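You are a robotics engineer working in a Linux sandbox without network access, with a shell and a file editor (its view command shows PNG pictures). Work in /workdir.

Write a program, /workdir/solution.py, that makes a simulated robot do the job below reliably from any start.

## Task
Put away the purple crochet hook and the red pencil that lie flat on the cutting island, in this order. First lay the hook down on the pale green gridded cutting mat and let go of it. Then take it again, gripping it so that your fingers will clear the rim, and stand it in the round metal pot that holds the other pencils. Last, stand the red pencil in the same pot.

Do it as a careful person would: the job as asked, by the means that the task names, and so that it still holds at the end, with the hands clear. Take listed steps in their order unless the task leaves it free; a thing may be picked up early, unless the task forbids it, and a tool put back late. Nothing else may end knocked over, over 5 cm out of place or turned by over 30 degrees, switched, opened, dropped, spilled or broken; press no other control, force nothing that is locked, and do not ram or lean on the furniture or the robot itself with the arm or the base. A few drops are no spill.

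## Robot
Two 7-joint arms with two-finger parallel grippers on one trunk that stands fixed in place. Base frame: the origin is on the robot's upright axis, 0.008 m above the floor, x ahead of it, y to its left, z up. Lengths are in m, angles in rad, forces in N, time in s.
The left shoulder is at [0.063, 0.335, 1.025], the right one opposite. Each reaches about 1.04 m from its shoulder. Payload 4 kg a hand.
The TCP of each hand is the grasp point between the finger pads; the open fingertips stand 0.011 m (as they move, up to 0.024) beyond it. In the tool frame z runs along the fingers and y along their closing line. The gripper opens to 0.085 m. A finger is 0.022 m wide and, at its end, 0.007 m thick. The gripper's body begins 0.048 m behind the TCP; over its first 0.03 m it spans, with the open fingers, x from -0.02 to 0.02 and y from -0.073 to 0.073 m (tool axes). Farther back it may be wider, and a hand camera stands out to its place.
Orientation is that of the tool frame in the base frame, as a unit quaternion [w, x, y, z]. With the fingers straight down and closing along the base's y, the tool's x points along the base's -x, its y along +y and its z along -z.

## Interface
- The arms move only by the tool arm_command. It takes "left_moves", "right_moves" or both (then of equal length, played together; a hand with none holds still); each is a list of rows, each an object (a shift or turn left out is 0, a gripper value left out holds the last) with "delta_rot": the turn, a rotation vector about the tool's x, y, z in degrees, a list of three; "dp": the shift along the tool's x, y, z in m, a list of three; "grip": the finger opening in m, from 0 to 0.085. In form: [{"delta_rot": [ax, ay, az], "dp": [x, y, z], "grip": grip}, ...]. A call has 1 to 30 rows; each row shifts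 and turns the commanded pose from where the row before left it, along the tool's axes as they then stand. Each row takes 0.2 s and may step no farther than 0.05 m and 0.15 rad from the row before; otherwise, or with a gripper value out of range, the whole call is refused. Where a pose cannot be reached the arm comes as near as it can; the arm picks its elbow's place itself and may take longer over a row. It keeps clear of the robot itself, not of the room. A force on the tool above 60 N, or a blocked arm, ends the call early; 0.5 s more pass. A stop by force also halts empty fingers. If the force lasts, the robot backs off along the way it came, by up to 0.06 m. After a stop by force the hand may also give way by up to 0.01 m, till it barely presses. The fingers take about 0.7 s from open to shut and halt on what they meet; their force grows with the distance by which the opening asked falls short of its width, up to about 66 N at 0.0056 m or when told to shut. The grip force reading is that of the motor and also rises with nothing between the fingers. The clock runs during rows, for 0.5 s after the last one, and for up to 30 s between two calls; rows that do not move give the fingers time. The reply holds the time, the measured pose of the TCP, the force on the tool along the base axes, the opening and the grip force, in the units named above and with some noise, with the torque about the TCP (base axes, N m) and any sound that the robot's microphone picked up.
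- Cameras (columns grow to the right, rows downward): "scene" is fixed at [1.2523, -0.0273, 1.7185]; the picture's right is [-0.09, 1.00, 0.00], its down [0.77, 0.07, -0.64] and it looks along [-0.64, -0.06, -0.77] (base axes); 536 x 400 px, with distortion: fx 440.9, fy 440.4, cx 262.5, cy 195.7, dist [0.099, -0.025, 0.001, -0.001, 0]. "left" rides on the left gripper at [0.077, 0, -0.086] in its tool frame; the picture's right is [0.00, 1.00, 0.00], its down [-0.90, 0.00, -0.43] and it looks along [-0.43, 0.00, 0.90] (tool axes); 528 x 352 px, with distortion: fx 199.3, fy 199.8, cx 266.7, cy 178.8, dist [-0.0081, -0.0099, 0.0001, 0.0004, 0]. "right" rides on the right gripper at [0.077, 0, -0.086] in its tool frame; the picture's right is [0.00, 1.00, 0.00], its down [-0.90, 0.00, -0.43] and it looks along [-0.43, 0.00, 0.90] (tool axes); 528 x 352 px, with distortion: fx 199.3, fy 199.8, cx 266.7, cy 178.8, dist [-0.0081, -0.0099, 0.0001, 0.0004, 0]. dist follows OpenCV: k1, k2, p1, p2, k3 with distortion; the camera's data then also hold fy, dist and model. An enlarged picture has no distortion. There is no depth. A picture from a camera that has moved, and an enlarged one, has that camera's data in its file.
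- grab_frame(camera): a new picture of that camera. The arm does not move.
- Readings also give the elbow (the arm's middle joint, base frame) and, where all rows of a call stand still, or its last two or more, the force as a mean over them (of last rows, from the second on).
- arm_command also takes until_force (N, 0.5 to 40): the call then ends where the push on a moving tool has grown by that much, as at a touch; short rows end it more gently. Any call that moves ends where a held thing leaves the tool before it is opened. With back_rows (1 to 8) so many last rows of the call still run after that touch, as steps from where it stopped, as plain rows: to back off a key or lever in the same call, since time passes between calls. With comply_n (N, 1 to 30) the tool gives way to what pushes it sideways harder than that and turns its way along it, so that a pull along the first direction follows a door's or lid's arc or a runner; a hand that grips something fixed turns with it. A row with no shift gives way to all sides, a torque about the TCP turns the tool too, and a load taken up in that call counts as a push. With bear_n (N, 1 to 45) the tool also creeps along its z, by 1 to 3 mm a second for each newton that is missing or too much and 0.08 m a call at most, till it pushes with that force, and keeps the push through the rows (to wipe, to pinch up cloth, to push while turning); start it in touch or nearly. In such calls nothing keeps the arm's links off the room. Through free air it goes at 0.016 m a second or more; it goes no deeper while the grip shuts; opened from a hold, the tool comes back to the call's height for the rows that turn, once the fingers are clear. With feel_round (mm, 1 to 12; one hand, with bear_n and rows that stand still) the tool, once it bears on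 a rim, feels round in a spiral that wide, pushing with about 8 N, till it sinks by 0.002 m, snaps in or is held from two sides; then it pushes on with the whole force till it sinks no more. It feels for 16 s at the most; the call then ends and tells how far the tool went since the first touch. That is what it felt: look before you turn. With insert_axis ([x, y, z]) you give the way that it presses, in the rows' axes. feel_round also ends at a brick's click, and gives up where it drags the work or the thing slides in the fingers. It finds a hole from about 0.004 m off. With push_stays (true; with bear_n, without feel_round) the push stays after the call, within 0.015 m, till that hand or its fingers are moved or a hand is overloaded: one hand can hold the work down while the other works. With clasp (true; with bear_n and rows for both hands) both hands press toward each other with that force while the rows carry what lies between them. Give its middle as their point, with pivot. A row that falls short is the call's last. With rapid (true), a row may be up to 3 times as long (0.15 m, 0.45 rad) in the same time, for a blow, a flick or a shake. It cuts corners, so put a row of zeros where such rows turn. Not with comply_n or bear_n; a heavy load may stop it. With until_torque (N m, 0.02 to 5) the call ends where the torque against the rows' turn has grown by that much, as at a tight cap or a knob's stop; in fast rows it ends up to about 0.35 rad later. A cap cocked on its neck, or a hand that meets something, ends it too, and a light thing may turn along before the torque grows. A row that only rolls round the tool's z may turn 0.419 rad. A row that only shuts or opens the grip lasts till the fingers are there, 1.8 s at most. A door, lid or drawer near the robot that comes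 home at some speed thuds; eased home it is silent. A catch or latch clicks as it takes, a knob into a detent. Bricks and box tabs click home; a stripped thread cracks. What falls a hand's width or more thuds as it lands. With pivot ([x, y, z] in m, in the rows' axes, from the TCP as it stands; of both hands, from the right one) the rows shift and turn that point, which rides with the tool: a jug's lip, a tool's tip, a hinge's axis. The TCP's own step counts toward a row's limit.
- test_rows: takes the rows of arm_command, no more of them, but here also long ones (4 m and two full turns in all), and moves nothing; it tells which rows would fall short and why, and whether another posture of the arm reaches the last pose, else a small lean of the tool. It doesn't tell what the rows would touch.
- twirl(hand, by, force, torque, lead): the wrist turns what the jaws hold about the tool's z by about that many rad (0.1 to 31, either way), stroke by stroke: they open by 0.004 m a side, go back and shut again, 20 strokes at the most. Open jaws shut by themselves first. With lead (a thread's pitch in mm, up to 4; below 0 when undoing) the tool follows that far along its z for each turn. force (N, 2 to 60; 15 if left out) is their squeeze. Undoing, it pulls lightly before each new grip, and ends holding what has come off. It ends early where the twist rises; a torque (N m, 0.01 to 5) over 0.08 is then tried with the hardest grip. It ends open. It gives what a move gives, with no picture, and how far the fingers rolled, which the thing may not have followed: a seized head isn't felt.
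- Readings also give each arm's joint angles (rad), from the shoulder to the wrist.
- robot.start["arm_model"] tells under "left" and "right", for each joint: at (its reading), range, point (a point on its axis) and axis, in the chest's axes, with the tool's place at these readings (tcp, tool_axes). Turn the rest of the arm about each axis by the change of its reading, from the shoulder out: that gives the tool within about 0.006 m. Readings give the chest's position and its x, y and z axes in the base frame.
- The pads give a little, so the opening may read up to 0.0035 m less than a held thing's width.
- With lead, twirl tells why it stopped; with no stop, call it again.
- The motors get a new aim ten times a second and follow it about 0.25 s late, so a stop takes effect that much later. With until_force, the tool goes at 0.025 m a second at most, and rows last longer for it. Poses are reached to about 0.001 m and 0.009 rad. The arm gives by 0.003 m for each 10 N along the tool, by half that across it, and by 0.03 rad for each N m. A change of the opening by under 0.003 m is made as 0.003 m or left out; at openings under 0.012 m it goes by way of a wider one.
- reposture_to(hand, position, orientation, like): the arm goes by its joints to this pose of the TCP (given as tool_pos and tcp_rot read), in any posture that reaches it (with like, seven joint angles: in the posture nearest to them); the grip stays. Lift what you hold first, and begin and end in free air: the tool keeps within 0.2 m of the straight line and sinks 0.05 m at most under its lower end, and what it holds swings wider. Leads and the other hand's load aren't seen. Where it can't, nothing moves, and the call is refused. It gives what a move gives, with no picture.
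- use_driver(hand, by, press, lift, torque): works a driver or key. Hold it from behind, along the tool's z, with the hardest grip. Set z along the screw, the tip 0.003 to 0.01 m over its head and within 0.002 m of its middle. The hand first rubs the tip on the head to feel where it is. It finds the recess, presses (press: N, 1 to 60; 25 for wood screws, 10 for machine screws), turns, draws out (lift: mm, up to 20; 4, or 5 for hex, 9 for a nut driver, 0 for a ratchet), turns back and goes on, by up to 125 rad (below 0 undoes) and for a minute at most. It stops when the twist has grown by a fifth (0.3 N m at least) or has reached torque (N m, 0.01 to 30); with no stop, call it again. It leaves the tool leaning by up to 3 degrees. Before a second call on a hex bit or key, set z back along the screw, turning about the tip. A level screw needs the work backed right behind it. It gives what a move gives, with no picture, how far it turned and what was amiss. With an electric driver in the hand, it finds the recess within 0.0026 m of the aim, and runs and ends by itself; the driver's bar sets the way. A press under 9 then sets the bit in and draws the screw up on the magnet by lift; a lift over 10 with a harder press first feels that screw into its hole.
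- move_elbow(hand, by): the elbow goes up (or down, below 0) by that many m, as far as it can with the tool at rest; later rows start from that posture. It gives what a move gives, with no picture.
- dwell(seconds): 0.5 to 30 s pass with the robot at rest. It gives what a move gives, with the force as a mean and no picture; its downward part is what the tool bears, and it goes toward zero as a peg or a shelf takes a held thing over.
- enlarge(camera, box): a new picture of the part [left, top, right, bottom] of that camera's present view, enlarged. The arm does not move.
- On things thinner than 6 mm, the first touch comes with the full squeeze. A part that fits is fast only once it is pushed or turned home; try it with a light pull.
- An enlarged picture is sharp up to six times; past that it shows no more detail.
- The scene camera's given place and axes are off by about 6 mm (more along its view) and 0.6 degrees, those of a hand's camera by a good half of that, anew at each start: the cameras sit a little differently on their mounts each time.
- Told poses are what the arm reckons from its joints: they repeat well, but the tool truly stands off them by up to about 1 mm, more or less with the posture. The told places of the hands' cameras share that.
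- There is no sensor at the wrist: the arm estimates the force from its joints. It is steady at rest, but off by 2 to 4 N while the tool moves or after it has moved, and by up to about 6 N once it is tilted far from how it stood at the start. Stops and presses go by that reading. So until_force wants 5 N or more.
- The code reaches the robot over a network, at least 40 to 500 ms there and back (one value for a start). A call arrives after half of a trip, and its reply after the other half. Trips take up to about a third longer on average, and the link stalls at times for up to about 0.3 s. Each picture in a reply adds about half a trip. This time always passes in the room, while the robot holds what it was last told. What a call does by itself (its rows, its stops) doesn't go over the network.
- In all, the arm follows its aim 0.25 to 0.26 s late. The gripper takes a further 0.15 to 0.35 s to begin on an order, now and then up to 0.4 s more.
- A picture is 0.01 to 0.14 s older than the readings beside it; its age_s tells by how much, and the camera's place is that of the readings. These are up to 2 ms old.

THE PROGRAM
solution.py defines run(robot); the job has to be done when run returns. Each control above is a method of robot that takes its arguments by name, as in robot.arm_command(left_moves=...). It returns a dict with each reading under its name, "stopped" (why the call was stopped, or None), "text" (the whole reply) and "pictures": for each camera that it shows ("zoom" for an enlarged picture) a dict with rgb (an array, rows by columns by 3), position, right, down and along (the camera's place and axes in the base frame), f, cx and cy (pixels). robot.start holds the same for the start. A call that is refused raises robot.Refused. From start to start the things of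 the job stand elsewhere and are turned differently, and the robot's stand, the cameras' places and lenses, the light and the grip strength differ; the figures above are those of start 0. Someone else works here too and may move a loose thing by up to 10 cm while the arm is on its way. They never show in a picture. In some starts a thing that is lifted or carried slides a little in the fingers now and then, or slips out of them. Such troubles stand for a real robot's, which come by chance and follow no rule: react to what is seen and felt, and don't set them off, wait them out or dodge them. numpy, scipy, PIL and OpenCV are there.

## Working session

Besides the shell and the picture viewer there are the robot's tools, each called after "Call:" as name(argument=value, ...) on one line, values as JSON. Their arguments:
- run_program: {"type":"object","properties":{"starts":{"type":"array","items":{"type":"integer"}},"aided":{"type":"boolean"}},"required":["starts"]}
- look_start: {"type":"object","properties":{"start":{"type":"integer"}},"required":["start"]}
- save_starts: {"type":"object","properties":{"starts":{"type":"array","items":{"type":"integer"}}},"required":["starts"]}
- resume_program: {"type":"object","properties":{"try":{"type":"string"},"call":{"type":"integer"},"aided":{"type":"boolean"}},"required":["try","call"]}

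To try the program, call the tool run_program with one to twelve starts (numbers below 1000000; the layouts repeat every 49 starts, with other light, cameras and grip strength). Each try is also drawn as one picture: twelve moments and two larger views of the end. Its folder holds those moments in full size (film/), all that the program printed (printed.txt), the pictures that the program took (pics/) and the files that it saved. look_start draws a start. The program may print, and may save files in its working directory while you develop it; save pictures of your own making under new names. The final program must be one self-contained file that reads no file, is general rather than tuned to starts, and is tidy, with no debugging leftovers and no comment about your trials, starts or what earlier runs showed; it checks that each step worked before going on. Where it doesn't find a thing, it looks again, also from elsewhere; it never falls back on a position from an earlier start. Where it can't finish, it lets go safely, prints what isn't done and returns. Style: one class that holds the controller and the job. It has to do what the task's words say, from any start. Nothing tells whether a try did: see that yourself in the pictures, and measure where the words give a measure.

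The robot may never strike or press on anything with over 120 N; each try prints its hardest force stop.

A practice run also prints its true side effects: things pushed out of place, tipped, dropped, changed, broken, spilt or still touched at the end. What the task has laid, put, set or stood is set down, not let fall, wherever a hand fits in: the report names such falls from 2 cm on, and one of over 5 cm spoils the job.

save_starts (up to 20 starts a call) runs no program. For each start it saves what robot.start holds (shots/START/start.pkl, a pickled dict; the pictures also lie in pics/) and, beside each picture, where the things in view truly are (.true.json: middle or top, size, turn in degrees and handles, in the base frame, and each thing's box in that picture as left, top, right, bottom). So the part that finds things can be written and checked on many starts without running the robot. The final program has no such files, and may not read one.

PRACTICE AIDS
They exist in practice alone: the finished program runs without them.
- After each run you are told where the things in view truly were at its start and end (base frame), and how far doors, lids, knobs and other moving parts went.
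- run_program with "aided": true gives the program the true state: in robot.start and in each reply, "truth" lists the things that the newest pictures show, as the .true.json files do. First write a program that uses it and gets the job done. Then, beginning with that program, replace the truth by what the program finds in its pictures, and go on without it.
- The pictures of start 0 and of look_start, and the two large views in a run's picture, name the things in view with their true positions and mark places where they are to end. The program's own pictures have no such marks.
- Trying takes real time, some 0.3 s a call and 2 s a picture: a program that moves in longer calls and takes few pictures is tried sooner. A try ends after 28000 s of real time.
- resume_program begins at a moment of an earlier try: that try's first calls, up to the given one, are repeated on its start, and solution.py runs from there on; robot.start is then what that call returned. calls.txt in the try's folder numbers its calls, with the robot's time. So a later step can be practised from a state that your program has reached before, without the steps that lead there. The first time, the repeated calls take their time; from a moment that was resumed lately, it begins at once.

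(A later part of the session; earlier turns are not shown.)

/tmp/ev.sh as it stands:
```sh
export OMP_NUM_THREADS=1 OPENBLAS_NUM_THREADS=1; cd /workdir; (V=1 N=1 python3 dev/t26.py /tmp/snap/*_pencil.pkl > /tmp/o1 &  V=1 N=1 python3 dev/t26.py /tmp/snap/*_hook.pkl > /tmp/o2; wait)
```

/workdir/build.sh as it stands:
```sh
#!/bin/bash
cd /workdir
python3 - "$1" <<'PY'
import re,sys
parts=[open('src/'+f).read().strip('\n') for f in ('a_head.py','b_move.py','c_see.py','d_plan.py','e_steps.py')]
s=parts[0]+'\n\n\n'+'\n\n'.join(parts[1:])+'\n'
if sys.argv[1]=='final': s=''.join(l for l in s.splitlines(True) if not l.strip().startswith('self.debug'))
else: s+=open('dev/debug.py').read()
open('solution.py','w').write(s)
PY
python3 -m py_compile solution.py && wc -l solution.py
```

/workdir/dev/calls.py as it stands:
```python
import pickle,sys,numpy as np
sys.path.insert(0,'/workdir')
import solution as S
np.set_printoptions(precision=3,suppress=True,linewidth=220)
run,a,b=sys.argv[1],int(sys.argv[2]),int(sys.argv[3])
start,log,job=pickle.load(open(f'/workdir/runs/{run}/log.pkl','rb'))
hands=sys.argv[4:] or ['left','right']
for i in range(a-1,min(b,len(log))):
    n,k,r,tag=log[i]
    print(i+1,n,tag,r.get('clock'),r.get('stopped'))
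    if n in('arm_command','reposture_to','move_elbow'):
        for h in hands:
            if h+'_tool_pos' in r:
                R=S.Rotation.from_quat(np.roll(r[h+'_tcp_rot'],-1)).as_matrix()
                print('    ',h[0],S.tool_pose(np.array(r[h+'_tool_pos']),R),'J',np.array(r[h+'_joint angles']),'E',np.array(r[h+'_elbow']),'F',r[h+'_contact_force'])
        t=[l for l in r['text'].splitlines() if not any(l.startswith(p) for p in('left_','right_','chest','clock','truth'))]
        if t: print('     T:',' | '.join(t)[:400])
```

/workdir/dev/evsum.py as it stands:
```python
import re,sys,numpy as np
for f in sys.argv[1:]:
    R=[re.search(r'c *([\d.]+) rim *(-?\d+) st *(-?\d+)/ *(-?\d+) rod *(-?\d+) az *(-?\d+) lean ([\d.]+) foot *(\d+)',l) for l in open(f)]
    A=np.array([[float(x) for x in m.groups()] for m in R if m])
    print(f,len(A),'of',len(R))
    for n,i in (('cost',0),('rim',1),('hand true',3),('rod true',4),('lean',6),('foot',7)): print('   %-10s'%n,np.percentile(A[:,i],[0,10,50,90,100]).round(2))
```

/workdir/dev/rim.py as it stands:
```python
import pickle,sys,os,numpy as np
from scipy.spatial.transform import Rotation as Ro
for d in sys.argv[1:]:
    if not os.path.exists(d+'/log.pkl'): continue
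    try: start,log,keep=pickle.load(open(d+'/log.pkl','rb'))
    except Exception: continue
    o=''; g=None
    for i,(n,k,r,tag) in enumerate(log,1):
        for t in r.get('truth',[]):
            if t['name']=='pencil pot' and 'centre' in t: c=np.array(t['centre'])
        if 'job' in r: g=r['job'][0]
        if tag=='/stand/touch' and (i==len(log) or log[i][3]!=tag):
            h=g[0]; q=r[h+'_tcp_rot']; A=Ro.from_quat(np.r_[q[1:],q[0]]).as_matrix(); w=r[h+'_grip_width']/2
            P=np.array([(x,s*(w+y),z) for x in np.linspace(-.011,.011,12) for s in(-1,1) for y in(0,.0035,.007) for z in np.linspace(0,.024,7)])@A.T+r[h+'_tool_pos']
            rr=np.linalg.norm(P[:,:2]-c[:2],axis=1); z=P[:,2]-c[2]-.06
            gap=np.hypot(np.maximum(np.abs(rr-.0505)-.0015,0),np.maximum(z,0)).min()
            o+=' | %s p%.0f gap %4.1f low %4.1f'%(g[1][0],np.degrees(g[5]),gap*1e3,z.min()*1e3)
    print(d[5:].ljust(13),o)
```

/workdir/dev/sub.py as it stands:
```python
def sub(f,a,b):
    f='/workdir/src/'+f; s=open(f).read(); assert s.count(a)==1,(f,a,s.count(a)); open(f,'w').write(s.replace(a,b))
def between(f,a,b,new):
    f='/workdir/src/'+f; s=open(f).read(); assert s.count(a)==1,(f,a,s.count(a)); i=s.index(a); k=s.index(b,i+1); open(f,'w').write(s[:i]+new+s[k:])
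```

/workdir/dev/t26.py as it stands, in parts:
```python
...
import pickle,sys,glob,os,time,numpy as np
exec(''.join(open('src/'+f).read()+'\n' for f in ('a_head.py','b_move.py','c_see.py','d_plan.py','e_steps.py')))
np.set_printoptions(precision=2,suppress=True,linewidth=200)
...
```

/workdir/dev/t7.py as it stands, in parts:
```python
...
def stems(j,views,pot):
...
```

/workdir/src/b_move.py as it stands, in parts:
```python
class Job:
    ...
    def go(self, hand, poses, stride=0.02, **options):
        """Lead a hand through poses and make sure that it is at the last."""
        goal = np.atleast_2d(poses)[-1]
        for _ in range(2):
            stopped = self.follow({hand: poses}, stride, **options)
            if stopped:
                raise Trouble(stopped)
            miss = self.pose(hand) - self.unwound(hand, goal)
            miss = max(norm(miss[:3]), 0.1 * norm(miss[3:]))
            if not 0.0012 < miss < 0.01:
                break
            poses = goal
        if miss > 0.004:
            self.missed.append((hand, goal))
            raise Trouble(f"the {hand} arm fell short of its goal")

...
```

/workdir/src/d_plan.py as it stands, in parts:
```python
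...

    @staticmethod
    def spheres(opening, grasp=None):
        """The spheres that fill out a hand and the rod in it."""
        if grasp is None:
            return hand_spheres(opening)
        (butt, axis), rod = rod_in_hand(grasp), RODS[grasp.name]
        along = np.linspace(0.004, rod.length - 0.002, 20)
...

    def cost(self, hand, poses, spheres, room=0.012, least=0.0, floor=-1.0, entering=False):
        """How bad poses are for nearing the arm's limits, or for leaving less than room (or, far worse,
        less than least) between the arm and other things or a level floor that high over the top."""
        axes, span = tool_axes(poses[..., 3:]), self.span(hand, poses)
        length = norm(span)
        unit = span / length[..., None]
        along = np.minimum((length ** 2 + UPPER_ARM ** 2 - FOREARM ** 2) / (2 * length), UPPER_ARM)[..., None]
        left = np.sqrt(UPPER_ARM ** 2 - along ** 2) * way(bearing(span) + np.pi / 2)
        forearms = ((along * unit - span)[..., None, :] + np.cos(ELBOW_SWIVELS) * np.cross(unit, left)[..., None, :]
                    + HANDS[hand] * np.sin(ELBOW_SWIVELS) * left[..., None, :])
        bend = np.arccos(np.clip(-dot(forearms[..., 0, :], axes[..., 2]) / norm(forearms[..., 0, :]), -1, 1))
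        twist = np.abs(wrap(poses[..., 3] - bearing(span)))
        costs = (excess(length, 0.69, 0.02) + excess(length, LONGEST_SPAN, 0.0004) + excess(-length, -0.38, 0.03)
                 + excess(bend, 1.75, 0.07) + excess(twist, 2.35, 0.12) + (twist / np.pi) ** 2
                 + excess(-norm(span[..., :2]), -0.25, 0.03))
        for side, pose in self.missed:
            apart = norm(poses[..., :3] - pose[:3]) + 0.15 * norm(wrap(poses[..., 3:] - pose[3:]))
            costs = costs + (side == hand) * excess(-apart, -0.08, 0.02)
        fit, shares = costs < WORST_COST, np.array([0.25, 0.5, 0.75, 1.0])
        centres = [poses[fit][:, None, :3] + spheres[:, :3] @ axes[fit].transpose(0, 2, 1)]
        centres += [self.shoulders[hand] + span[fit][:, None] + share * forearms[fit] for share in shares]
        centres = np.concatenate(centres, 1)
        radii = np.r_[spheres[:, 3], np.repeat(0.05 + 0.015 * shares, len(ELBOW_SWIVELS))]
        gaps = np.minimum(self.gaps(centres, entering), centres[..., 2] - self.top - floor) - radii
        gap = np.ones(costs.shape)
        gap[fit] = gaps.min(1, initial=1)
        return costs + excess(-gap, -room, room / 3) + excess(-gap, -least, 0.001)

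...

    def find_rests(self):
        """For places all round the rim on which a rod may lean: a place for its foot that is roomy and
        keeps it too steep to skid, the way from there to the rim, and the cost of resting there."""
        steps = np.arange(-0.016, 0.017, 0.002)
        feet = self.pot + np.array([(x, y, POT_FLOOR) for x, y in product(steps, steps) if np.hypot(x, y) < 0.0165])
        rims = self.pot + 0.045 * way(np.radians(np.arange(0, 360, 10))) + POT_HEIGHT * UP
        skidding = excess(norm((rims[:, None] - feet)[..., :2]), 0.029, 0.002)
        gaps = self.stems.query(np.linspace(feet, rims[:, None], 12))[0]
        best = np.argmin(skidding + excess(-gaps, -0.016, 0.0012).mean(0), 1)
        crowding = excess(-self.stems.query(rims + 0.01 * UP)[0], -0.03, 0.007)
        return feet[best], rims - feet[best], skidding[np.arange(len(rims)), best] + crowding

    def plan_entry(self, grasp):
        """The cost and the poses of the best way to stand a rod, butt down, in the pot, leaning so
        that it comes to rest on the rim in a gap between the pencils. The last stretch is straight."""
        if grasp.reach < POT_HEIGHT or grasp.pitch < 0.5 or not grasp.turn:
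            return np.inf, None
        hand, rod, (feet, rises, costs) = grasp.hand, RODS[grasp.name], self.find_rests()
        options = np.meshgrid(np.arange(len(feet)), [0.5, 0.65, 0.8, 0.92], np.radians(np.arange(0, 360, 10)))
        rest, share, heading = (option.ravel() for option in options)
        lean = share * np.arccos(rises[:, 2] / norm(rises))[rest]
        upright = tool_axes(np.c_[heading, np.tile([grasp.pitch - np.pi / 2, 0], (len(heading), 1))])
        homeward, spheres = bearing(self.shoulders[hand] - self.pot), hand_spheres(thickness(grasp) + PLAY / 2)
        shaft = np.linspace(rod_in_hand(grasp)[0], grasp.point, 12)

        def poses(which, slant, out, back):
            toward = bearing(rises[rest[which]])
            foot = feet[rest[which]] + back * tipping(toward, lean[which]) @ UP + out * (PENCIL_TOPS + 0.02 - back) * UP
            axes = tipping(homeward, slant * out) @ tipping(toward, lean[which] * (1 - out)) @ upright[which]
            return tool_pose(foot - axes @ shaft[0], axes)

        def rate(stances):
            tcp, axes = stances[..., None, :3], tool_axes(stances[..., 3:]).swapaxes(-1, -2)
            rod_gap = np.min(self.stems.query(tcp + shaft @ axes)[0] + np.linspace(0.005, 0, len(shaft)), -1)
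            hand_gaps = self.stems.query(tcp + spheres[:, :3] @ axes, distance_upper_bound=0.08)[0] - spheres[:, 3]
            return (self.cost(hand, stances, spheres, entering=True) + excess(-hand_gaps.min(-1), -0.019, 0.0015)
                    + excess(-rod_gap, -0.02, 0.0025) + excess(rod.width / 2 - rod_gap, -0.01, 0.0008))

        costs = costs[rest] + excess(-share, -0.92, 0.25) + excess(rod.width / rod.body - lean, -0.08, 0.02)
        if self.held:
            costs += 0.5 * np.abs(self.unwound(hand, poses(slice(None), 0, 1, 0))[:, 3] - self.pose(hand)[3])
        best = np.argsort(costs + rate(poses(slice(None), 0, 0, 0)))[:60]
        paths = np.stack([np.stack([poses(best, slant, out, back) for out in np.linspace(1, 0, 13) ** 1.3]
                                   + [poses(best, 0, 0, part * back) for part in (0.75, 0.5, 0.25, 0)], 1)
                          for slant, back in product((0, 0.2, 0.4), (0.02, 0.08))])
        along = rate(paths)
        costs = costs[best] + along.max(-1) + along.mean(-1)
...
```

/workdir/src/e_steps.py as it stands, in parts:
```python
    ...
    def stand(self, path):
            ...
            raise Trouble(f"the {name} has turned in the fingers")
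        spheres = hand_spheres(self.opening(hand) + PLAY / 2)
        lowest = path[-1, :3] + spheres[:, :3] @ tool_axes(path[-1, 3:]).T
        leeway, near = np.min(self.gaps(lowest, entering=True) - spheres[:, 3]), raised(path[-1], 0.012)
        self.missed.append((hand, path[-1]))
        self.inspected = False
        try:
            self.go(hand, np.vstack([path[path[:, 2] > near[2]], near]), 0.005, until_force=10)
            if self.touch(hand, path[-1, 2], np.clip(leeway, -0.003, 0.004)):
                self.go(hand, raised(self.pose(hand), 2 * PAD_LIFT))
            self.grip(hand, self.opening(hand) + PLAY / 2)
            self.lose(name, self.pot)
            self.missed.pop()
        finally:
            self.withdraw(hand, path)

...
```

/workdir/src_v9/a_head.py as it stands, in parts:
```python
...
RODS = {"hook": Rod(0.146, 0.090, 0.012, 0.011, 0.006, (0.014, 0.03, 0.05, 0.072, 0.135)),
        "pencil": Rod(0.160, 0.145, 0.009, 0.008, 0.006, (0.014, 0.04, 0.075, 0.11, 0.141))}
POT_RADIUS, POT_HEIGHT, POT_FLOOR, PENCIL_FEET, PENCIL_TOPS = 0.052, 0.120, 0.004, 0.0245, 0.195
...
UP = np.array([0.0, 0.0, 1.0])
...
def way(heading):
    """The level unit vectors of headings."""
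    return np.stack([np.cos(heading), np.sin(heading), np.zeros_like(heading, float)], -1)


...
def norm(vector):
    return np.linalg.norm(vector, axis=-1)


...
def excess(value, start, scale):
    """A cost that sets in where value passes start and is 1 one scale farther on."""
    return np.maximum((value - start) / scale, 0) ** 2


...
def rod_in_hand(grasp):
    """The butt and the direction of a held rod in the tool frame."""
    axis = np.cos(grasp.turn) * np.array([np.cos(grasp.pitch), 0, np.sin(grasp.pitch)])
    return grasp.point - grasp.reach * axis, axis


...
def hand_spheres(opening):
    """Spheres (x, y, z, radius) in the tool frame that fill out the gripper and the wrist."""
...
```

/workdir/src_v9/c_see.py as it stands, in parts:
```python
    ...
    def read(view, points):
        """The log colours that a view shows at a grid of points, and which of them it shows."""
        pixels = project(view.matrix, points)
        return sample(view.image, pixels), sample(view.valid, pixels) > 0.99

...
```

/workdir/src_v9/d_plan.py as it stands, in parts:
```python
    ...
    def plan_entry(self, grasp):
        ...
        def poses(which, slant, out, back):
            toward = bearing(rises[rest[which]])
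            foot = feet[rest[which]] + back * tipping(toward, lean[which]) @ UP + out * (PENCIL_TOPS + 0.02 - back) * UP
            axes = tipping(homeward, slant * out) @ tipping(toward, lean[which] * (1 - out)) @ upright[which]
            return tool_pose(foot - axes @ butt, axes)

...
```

```bash
cd /workdir && cat > /tmp/e3.py <<'EOF'
import sys; sys.path.insert(0,'/workdir/dev')
from sub import *
between('d_plan.py','    def find_rests','    def plan_entry','''    def find_rests(self):
        """For places all round the rim on which a rod may lean: a place for its foot that is roomy and
        keeps it too steep to skid, the way from there to the rim, and the cost of resting there."""
        outward, steps = way(np.radians(np.arange(0, 360, 10))), np.arange(-0.012, 0.013, 0.002)
        places = np.array([(x, y, 0) for x, y in product(steps, steps) if np.hypot(x, y) < 0.0125])
        feet, rims = self.pot + places + POT_FLOOR * UP, self.pot + 0.045 * outward + POT_HEIGHT * UP
        straying = excess(norm(places - 0.011 * outward[:, None]), 0, 0.0025)
        gaps = self.stems.query(np.linspace(feet, rims[:, None], 12))[0]
        best = np.argmin(straying + excess(-gaps, -0.016, 0.0012).mean(0), 1)
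        crowding = excess(-self.stems.query(rims + 0.01 * UP)[0], -0.03, 0.007)
        return feet[best], rims - feet[best], straying[np.arange(len(rims)), best] + crowding

''')
sub('d_plan.py','[0.5, 0.65, 0.8, 0.92]','[0.5, 0.6, 0.7, 0.8]')
sub('d_plan.py','excess(-share, -0.92, 0.25)','excess(-share, -0.8, 0.2)')
sub('d_plan.py','np.linspace(0.005, 0, len(shaft))','np.linspace(0.003, 0, len(shaft))')
EOF
python3 /tmp/e3.py && bash /tmp/ev.sh && python3 dev/evsum.py /tmp/o2 /tmp/o1; grep -B3 -A6 "fell short" runs/042_start218/dbg.txt | cut -c1-150;  python3 dev/calls.py 042_start218 81 86 right | cut -c1-260
```

```text
/tmp/o2 33 of 33
   cost       [17.7  19.82 23.9  30.8  40.9 ]
   rim        [ 3.   5.   6.  19.4 25. ]
   hand true  [ 7.  9. 12. 14. 14.]
   rod true   [1. 2. 3. 5. 6.]
   lean       [0.15 0.17 0.18 0.19 0.23]
   foot       [ 6.   8.   9.  10.8 11. ]
/tmp/o1 33 of 33
   cost       [ 6.8   7.52 10.4  42.44 57.5 ]
   rim        [ 8.  9. 10. 28. 29.]
   hand true  [ 5. 11. 14. 17. 18.]
   rod true   [ 1.  2.  4.  7. 11.]
   lean       [0.15 0.16 0.23 0.23 0.25]
   foot       [ 4.  8. 10. 12. 12.]
[73 142] touch True [ 0.918  0.352  0.952  0.639  0.874 -0.003] F[-1.9, -0.5, 1.9] over 0.6
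[77 146] confirm hook [ 0.9403  0.3695  0.9326 -2.4949  0.    ] [0.82 0.11] err al -3.9 ac -0.1 z -0.4 an 0.1
[77 146] choose_grasp hook right reach 0.135 turn 180 pitch 60 roll 0 skew 0 [ 1.1 20.5]
[85 169] !! /pick/travel: the right arm fell short of its goal (np.float64(1.1177605895606177), np.float64(20.468578379551857))
the right arm fell short of its goal
[85 169] choose_grasp hook right reach 0.135 turn 180 pitch 60 roll 0 skew 5 [ 5.8 20.5]
[89 176] confirm hook [ 0.9379  0.3693  0.9326 -2.4873  0.    ] [0.99 0.27] err al -1.9 ac -0.9 z -0.4 an 0.5
[91 182] touch True [0.82  0.277 0.949 0.739 1.063 0.002] F[-2.0, -0.6, -1.1] over -0.4
[91 182] feel_top [-0.1  0.2  0.9]
[94 185] MOVED crochet hook [0.879, 0.324, 0.933] 127.0 -> [0.876, 0.327, 0.933] 133.0 2 /pick
[95 186] plan_entry hook cost 22.0
81 arm_command /pick/travel 157.9 None
     r [ 0.322 -0.42   1.26  -0.006  0.204  0.001] J [-0.215 -0.176  0.15   1.34  -0.044  1.782  0.344] E [-0.012 -0.32   1.439] F [-1.6, 1.3, -1.8]
     T: right joints allow a turn about the tool's z of: [3.491, -3.491]
82 test_rows /pick/travel None None
83 arm_command /pick/travel 165.1 None
     r [0.805 0.258 1.    0.636 1.039 0.003] J [ 0.609  1.114 -0.255  0.656  0.55   0.374 -0.36 ] E [ 0.372 -0.119  1.212] F [-2.9, 0.1, -1.8]
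     T: right joints allow a turn about the tool's z of: [3.491, -3.665]
84 arm_command /pick/travel 166.9 None
     r [0.821 0.278 0.98  0.644 1.046 0.   ] J [ 0.623  1.23  -0.307  0.468  0.532  0.433 -0.281] E [ 0.385 -0.103  1.167] F [-1.9, -1.0, -1.5]
     T: right joints allow a turn about the tool's z of: [3.142, -3.491]
85 arm_command /pick/travel 168.6 None
     r [ 0.82   0.278  0.989  0.644  1.044 -0.001] J [ 0.625  1.223 -0.314  0.454  0.529  0.454 -0.271] E [ 0.384 -0.104  1.17 ] F [-1.9, 0.5, -3.4]
     T: right joints allow a turn about the tool's z of: [3.142, -3.491]
86 test_rows /pick/travel None None
```

```bash
cd /workdir && cat > /tmp/e4.py <<'EOF'
import sys; sys.path.insert(0,'/workdir/dev')
from sub import *
between('d_plan.py','''    @staticmethod
    def spheres''','    def cost','''    @staticmethod
    def spheres(opening, grasp=None):
        """The spheres that fill out a hand and the rod in it."""
        return hand_spheres(opening) if grasp is None else np.vstack([hand_spheres(opening), rod_spheres(grasp)])

''')
s=open('/workdir/src/a_head.py').read().rstrip('\n')+'''


def rod_spheres(grasp):
    """Spheres in the tool frame that fill out a held rod, from its butt to its tip."""
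    (butt, axis), rod = rod_in_hand(grasp), RODS[grasp.name]
    along = np.linspace(0.004, rod.length - 0.002, 20)
    return np.c_[butt + along[:, None] * axis, np.where(along < rod.body, rod.width, rod.neck) / 2]
'''
open('/workdir/src/a_head.py','w').write(s)
sub('d_plan.py','''            rod_gap = np.min(self.stems.query(tcp + shaft @ axes)[0] + np.linspace(0.003, 0, len(shaft)), -1)
            hand_gaps = self.stems.query(tcp + spheres[:, :3] @ axes, distance_upper_bound=0.08)[0] - spheres[:, 3]
            return (self.cost(hand, stances, spheres, entering=True) + excess(-hand_gaps.min(-1), -0.019, 0.0015)
                    + excess(-rod_gap, -0.02, 0.0025) + excess(rod.width / 2 - rod_gap, -0.01, 0.0008))
''','''            hand_gaps, rod_gaps = (self.stems.query(tcp + part[:, :3] @ axes, distance_upper_bound=0.08)[0] - part[:, 3]
                                   for part in (spheres, shaft))
            rod_gap = np.min(rod_gaps + np.linspace(0.003, 0, len(shaft)), -1)
            return (self.cost(hand, stances, spheres, entering=True) + excess(-hand_gaps.min(-1), -0.019, 0.0015)
                    + excess(-rod_gap, -0.015, 0.0025) + excess(-rod_gap, -0.01, 0.0008))
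''')
sub('d_plan.py','shaft = np.linspace(rod_in_hand(grasp)[0], grasp.point, 12)','butt, shaft = rod_in_hand(grasp)[0], rod_spheres(grasp)')
sub('d_plan.py','axes @ shaft[0]','axes @ butt')
sub('d_plan.py','excess(-share, -0.8, 0.2)','excess(-share, -0.8, 0.12)')
sub('b_move.py','if miss > 0.004:','if miss > max(0.004, stride / 4):')
EOF
python3 /tmp/e4.py && bash /tmp/ev.sh && python3 dev/evsum.py /tmp/o2 /tmp/o1; cut -c1-80 /tmp/o2 | head -16
```

```text
/tmp/o2 33 of 33
   cost       [20.8  22.54 26.7  33.4  42.1 ]
   rim        [ 3.  5.  6.  6. 21.]
   hand true  [ 7.   8.2 12.  14.  14. ]
   rod true   [0. 2. 3. 5. 6.]
   lean       [0.17 0.18 0.18 0.2  0.23]
   foot       [ 6.  8.  9. 11. 12.]
/tmp/o1 33 of 33
   cost       [ 6.7   7.1   9.8  38.56 58.5 ]
   rim        [ 7.   8.2 10.  23.6 29. ]
   hand true  [ 6.  11.2 14.  17.  18. ]
   rod true   [-1.  2.  4.  7. 11.]
   lean       [0.16 0.18 0.23 0.24 0.25]
   foot       [ 4.  8. 10. 12. 12.]
026 120_hook   12 | r60 c27.3 rim 6 st11/13 rod 4 az -47 lean 0.18 foot  9 2.9s
026 53_hook    13 | l60 c27.5 rim 6 st11/12 rod 5 az -49 lean 0.18 foot  9 3.2s
026 54_hook    12 | l60 c21.3 rim 6 st13/14 rod 1 az -54 lean 0.18 foot  9 3.0s
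026 57_hook    11 | l60 c22.7 rim 6 st12/14 rod 3 az -51 lean 0.18 foot  9 2.9s
026 60_hook    11 | r60 c34.4 rim 4 st10/14 rod-0 az  63 lean 0.22 foot 12 2.9s
026 61_hook    11 | l60 c25.3 rim 5 st13/13 rod 3 az -55 lean 0.18 foot  9 2.9s
026 62_hook    13 | l60 c24.9 rim 5 st13/14 rod 1 az -57 lean 0.18 foot  9 3.1s
026 63_hook    12 | l50 c35.6 rim18 st 7/ 8 rod 4 az -43 lean 0.22 foot  9 3.0s
026 64_hook    11 | l60 c25.0 rim 6 st12/14 rod 3 az -51 lean 0.18 foot  9 2.8s
026 65_hook    12 | l60 c26.9 rim 5 st13/12 rod 5 az -44 lean 0.18 foot  9 3.0s
026 68_hook    12 | l60 c27.6 rim 6 st11/ 7 rod 5 az  48 lean 0.18 foot 10 3.1s
026 71_hook    12 | r60 c42.1 rim 3 st11/13 rod 3 az -61 lean 0.23 foot 11 2.9s
029 61_hook    11 | l60 c25.3 rim 5 st13/13 rod 3 az -55 lean 0.18 foot  9 3.0s
029 66_hook    11 | r60 c25.3 rim 5 st11/ 7 rod 3 az  56 lean 0.17 foot 11 3.1s
029 67_hook    12 | l60 c25.6 rim 6 st12/11 rod 4 az -50 lean 0.18 foot 10 3.0s
029 69_hook    12 | l60 c27.6 rim 6 st11/13 rod 2 az -47 lean 0.18 foot  9 3.0s
```

```bash
cd /workdir && python3 dev/rim.py runs/042* runs/036* | tr '\n' ' ' | cut -c1-1500; cat > /tmp/e5.py <<'EOF'
import sys; sys.path.insert(0,'/workdir/dev')
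from sub import *
sub('d_plan.py','''            return (self.cost(hand, stances, spheres, entering=True) + excess(-hand_gaps.min(-1), -0.019, 0.0015)
                    + excess(-rod_gap, -0.015, 0.0025) + excess(-rod_gap, -0.01, 0.0008))
''','''            return (self.cost(hand, stances, spheres, least=-0.003, entering=True) + excess(-rod_gap, -0.015, 0.0025)
                    + excess(-rod_gap, -0.01, 0.0008) + excess(-hand_gaps.min(-1), -0.019, 0.0015))
''')
EOF
python3 /tmp/e5.py && bash /tmp/ev.sh && python3 dev/evsum.py /tmp/o2 /tmp/o1
```

```text
042_start109   | h p60 gap  4.4 low  3.9 | p p40 gap  2.7 low  0.0 042_start122   | h p60 gap  4.2 low  2.0 | p p60 gap 11.1 low  6.6 042_start125   | h p60 gap  3.4 low  1.3 | p p60 gap  6.1 low  3.2 042_start158   | h p60 gap  5.1 low  3.4 | p p40 gap  3.4 low  1.0 042_start161   | h p50 gap 16.1 low  3.4 | p p40 gap  2.9 low  1.4 042_start169   | h p60 gap  8.7 low  4.1 | p p60 gap 24.8 low 12.5 042_start218   | h p60 gap  4.3 low  2.6 | p p40 gap 23.8 low  7.2 042_start316   | h p60 gap  6.8 low  3.7 | p p60 gap 23.8 low 11.5 042_start54    | h p60 gap  3.8 low  1.7 | p p60 gap  4.9 low  2.2 042_start63    | h p50 gap 15.7 low  3.8 | p p40 gap  2.6 low  0.9 042_start69    | h p60 gap  9.6 low  7.3 | p p60 gap  7.7 low  3.7 042_start77    | h p60 gap  4.5 low  1.7 | p p50 gap  6.6 low  2.9 036_start122   | h p60 gap  3.5 low  3.2 | p p60 gap  6.2 low  2.8 036_start125   | h p60 gap 24.4 low  8.6 | p p60 gap  5.3 low  2.7 036_start155   | h p60 gap 22.2 low  6.0 | p p50 gap 24.8 low  6.6 036_start158   | h p50 gap 19.4 low  5.7 | p p60 gap  5.1 low  2.0 036_start159   | h p60 gap  7.5 low -1.2 | p p50 gap  3.4 low  1.6 036_start161   | h p50 gap 24.2 low  7.4 | p p50 gap 24.6 low  7.5 036_start169   | h p60 gap 16.7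 low  7.2 036_start172   | h p60 gap 21.0 low  5.9 | p p50 gap 22.3 low  6.0 036_start174   | h p60 gap 22.4 low  6.9 | p p60 gap  5.4 low  2.5 036_start207   | h p40 gap 17.3 low  2.5 036_start218   036_start267   | h p60 gap  8.3 low  8.0 
/tmp/o2 33 of 33
   cost       [16.8  17.74 20.9  26.34 35.6 ]
   rim        [ 3.   3.   3.   4.8 18. ]
   hand true  [ 8. 11. 14. 16. 16.]
   rod true   [-1.  1.  3.  4.  6.]
   lean       [0.18 0.2  0.22 0.23 0.23]
   foot       [ 6.  9. 11. 12. 12.]
/tmp/o1 33 of 33
   cost       [ 6.7   7.1   9.8  38.56 58.5 ]
   rim        [ 7.   8.2 10.  23.6 29. ]
   hand true  [ 6.  11.2 14.  17.  18. ]
   rod true   [-1.  2.  4.  7. 11.]
   lean       [0.16 0.18 0.23 0.24 0.25]
   foot       [ 4.  8. 10. 12. 12.]
```

```bash
cd /workdir && cat dev/rim.py
```

```text
import pickle,sys,os,numpy as np
from scipy.spatial.transform import Rotation as Ro
for d in sys.argv[1:]:
    if not os.path.exists(d+'/log.pkl'): continue
    try: start,log,keep=pickle.load(open(d+'/log.pkl','rb'))
    except Exception: continue
    o=''; g=None
    for i,(n,k,r,tag) in enumerate(log,1):
        for t in r.get('truth',[]):
            if t['name']=='pencil pot' and 'centre' in t: c=np.array(t['centre'])
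        if 'job' in r: g=r['job'][0]
        if tag=='/stand/touch' and (i==len(log) or log[i][3]!=tag):
            h=g[0]; q=r[h+'_tcp_rot']; A=Ro.from_quat(np.r_[q[1:],q[0]]).as_matrix(); w=r[h+'_grip_width']/2
            P=np.array([(x,s*(w+y),z) for x in np.linspace(-.011,.011,12) for s in(-1,1) for y in(0,.0035,.007) for z in np.linspace(0,.024,7)])@A.T+r[h+'_tool_pos']
            rr=np.linalg.norm(P[:,:2]-c[:2],axis=1); z=P[:,2]-c[2]-.06
            gap=np.hypot(np.maximum(np.abs(rr-.0505)-.0015,0),np.maximum(z,0)).min()
            o+=' | %s p%.0f gap %4.1f low %4.1f'%(g[1][0],np.degrees(g[5]),gap*1e3,z.min()*1e3)
    print(d[5:].ljust(13),o)
```

```bash
cd /workdir && python3 - <<'EOF'
import sys; sys.path.insert(0,'/workdir/dev')
from sub import *
sub('e_steps.py','np.clip(leeway, -0.003, 0.004)','np.clip(leeway, -0.004, 0.004)')
EOF
./build.sh && cp -r src src_v10
```

```text
1467 solution.py
```

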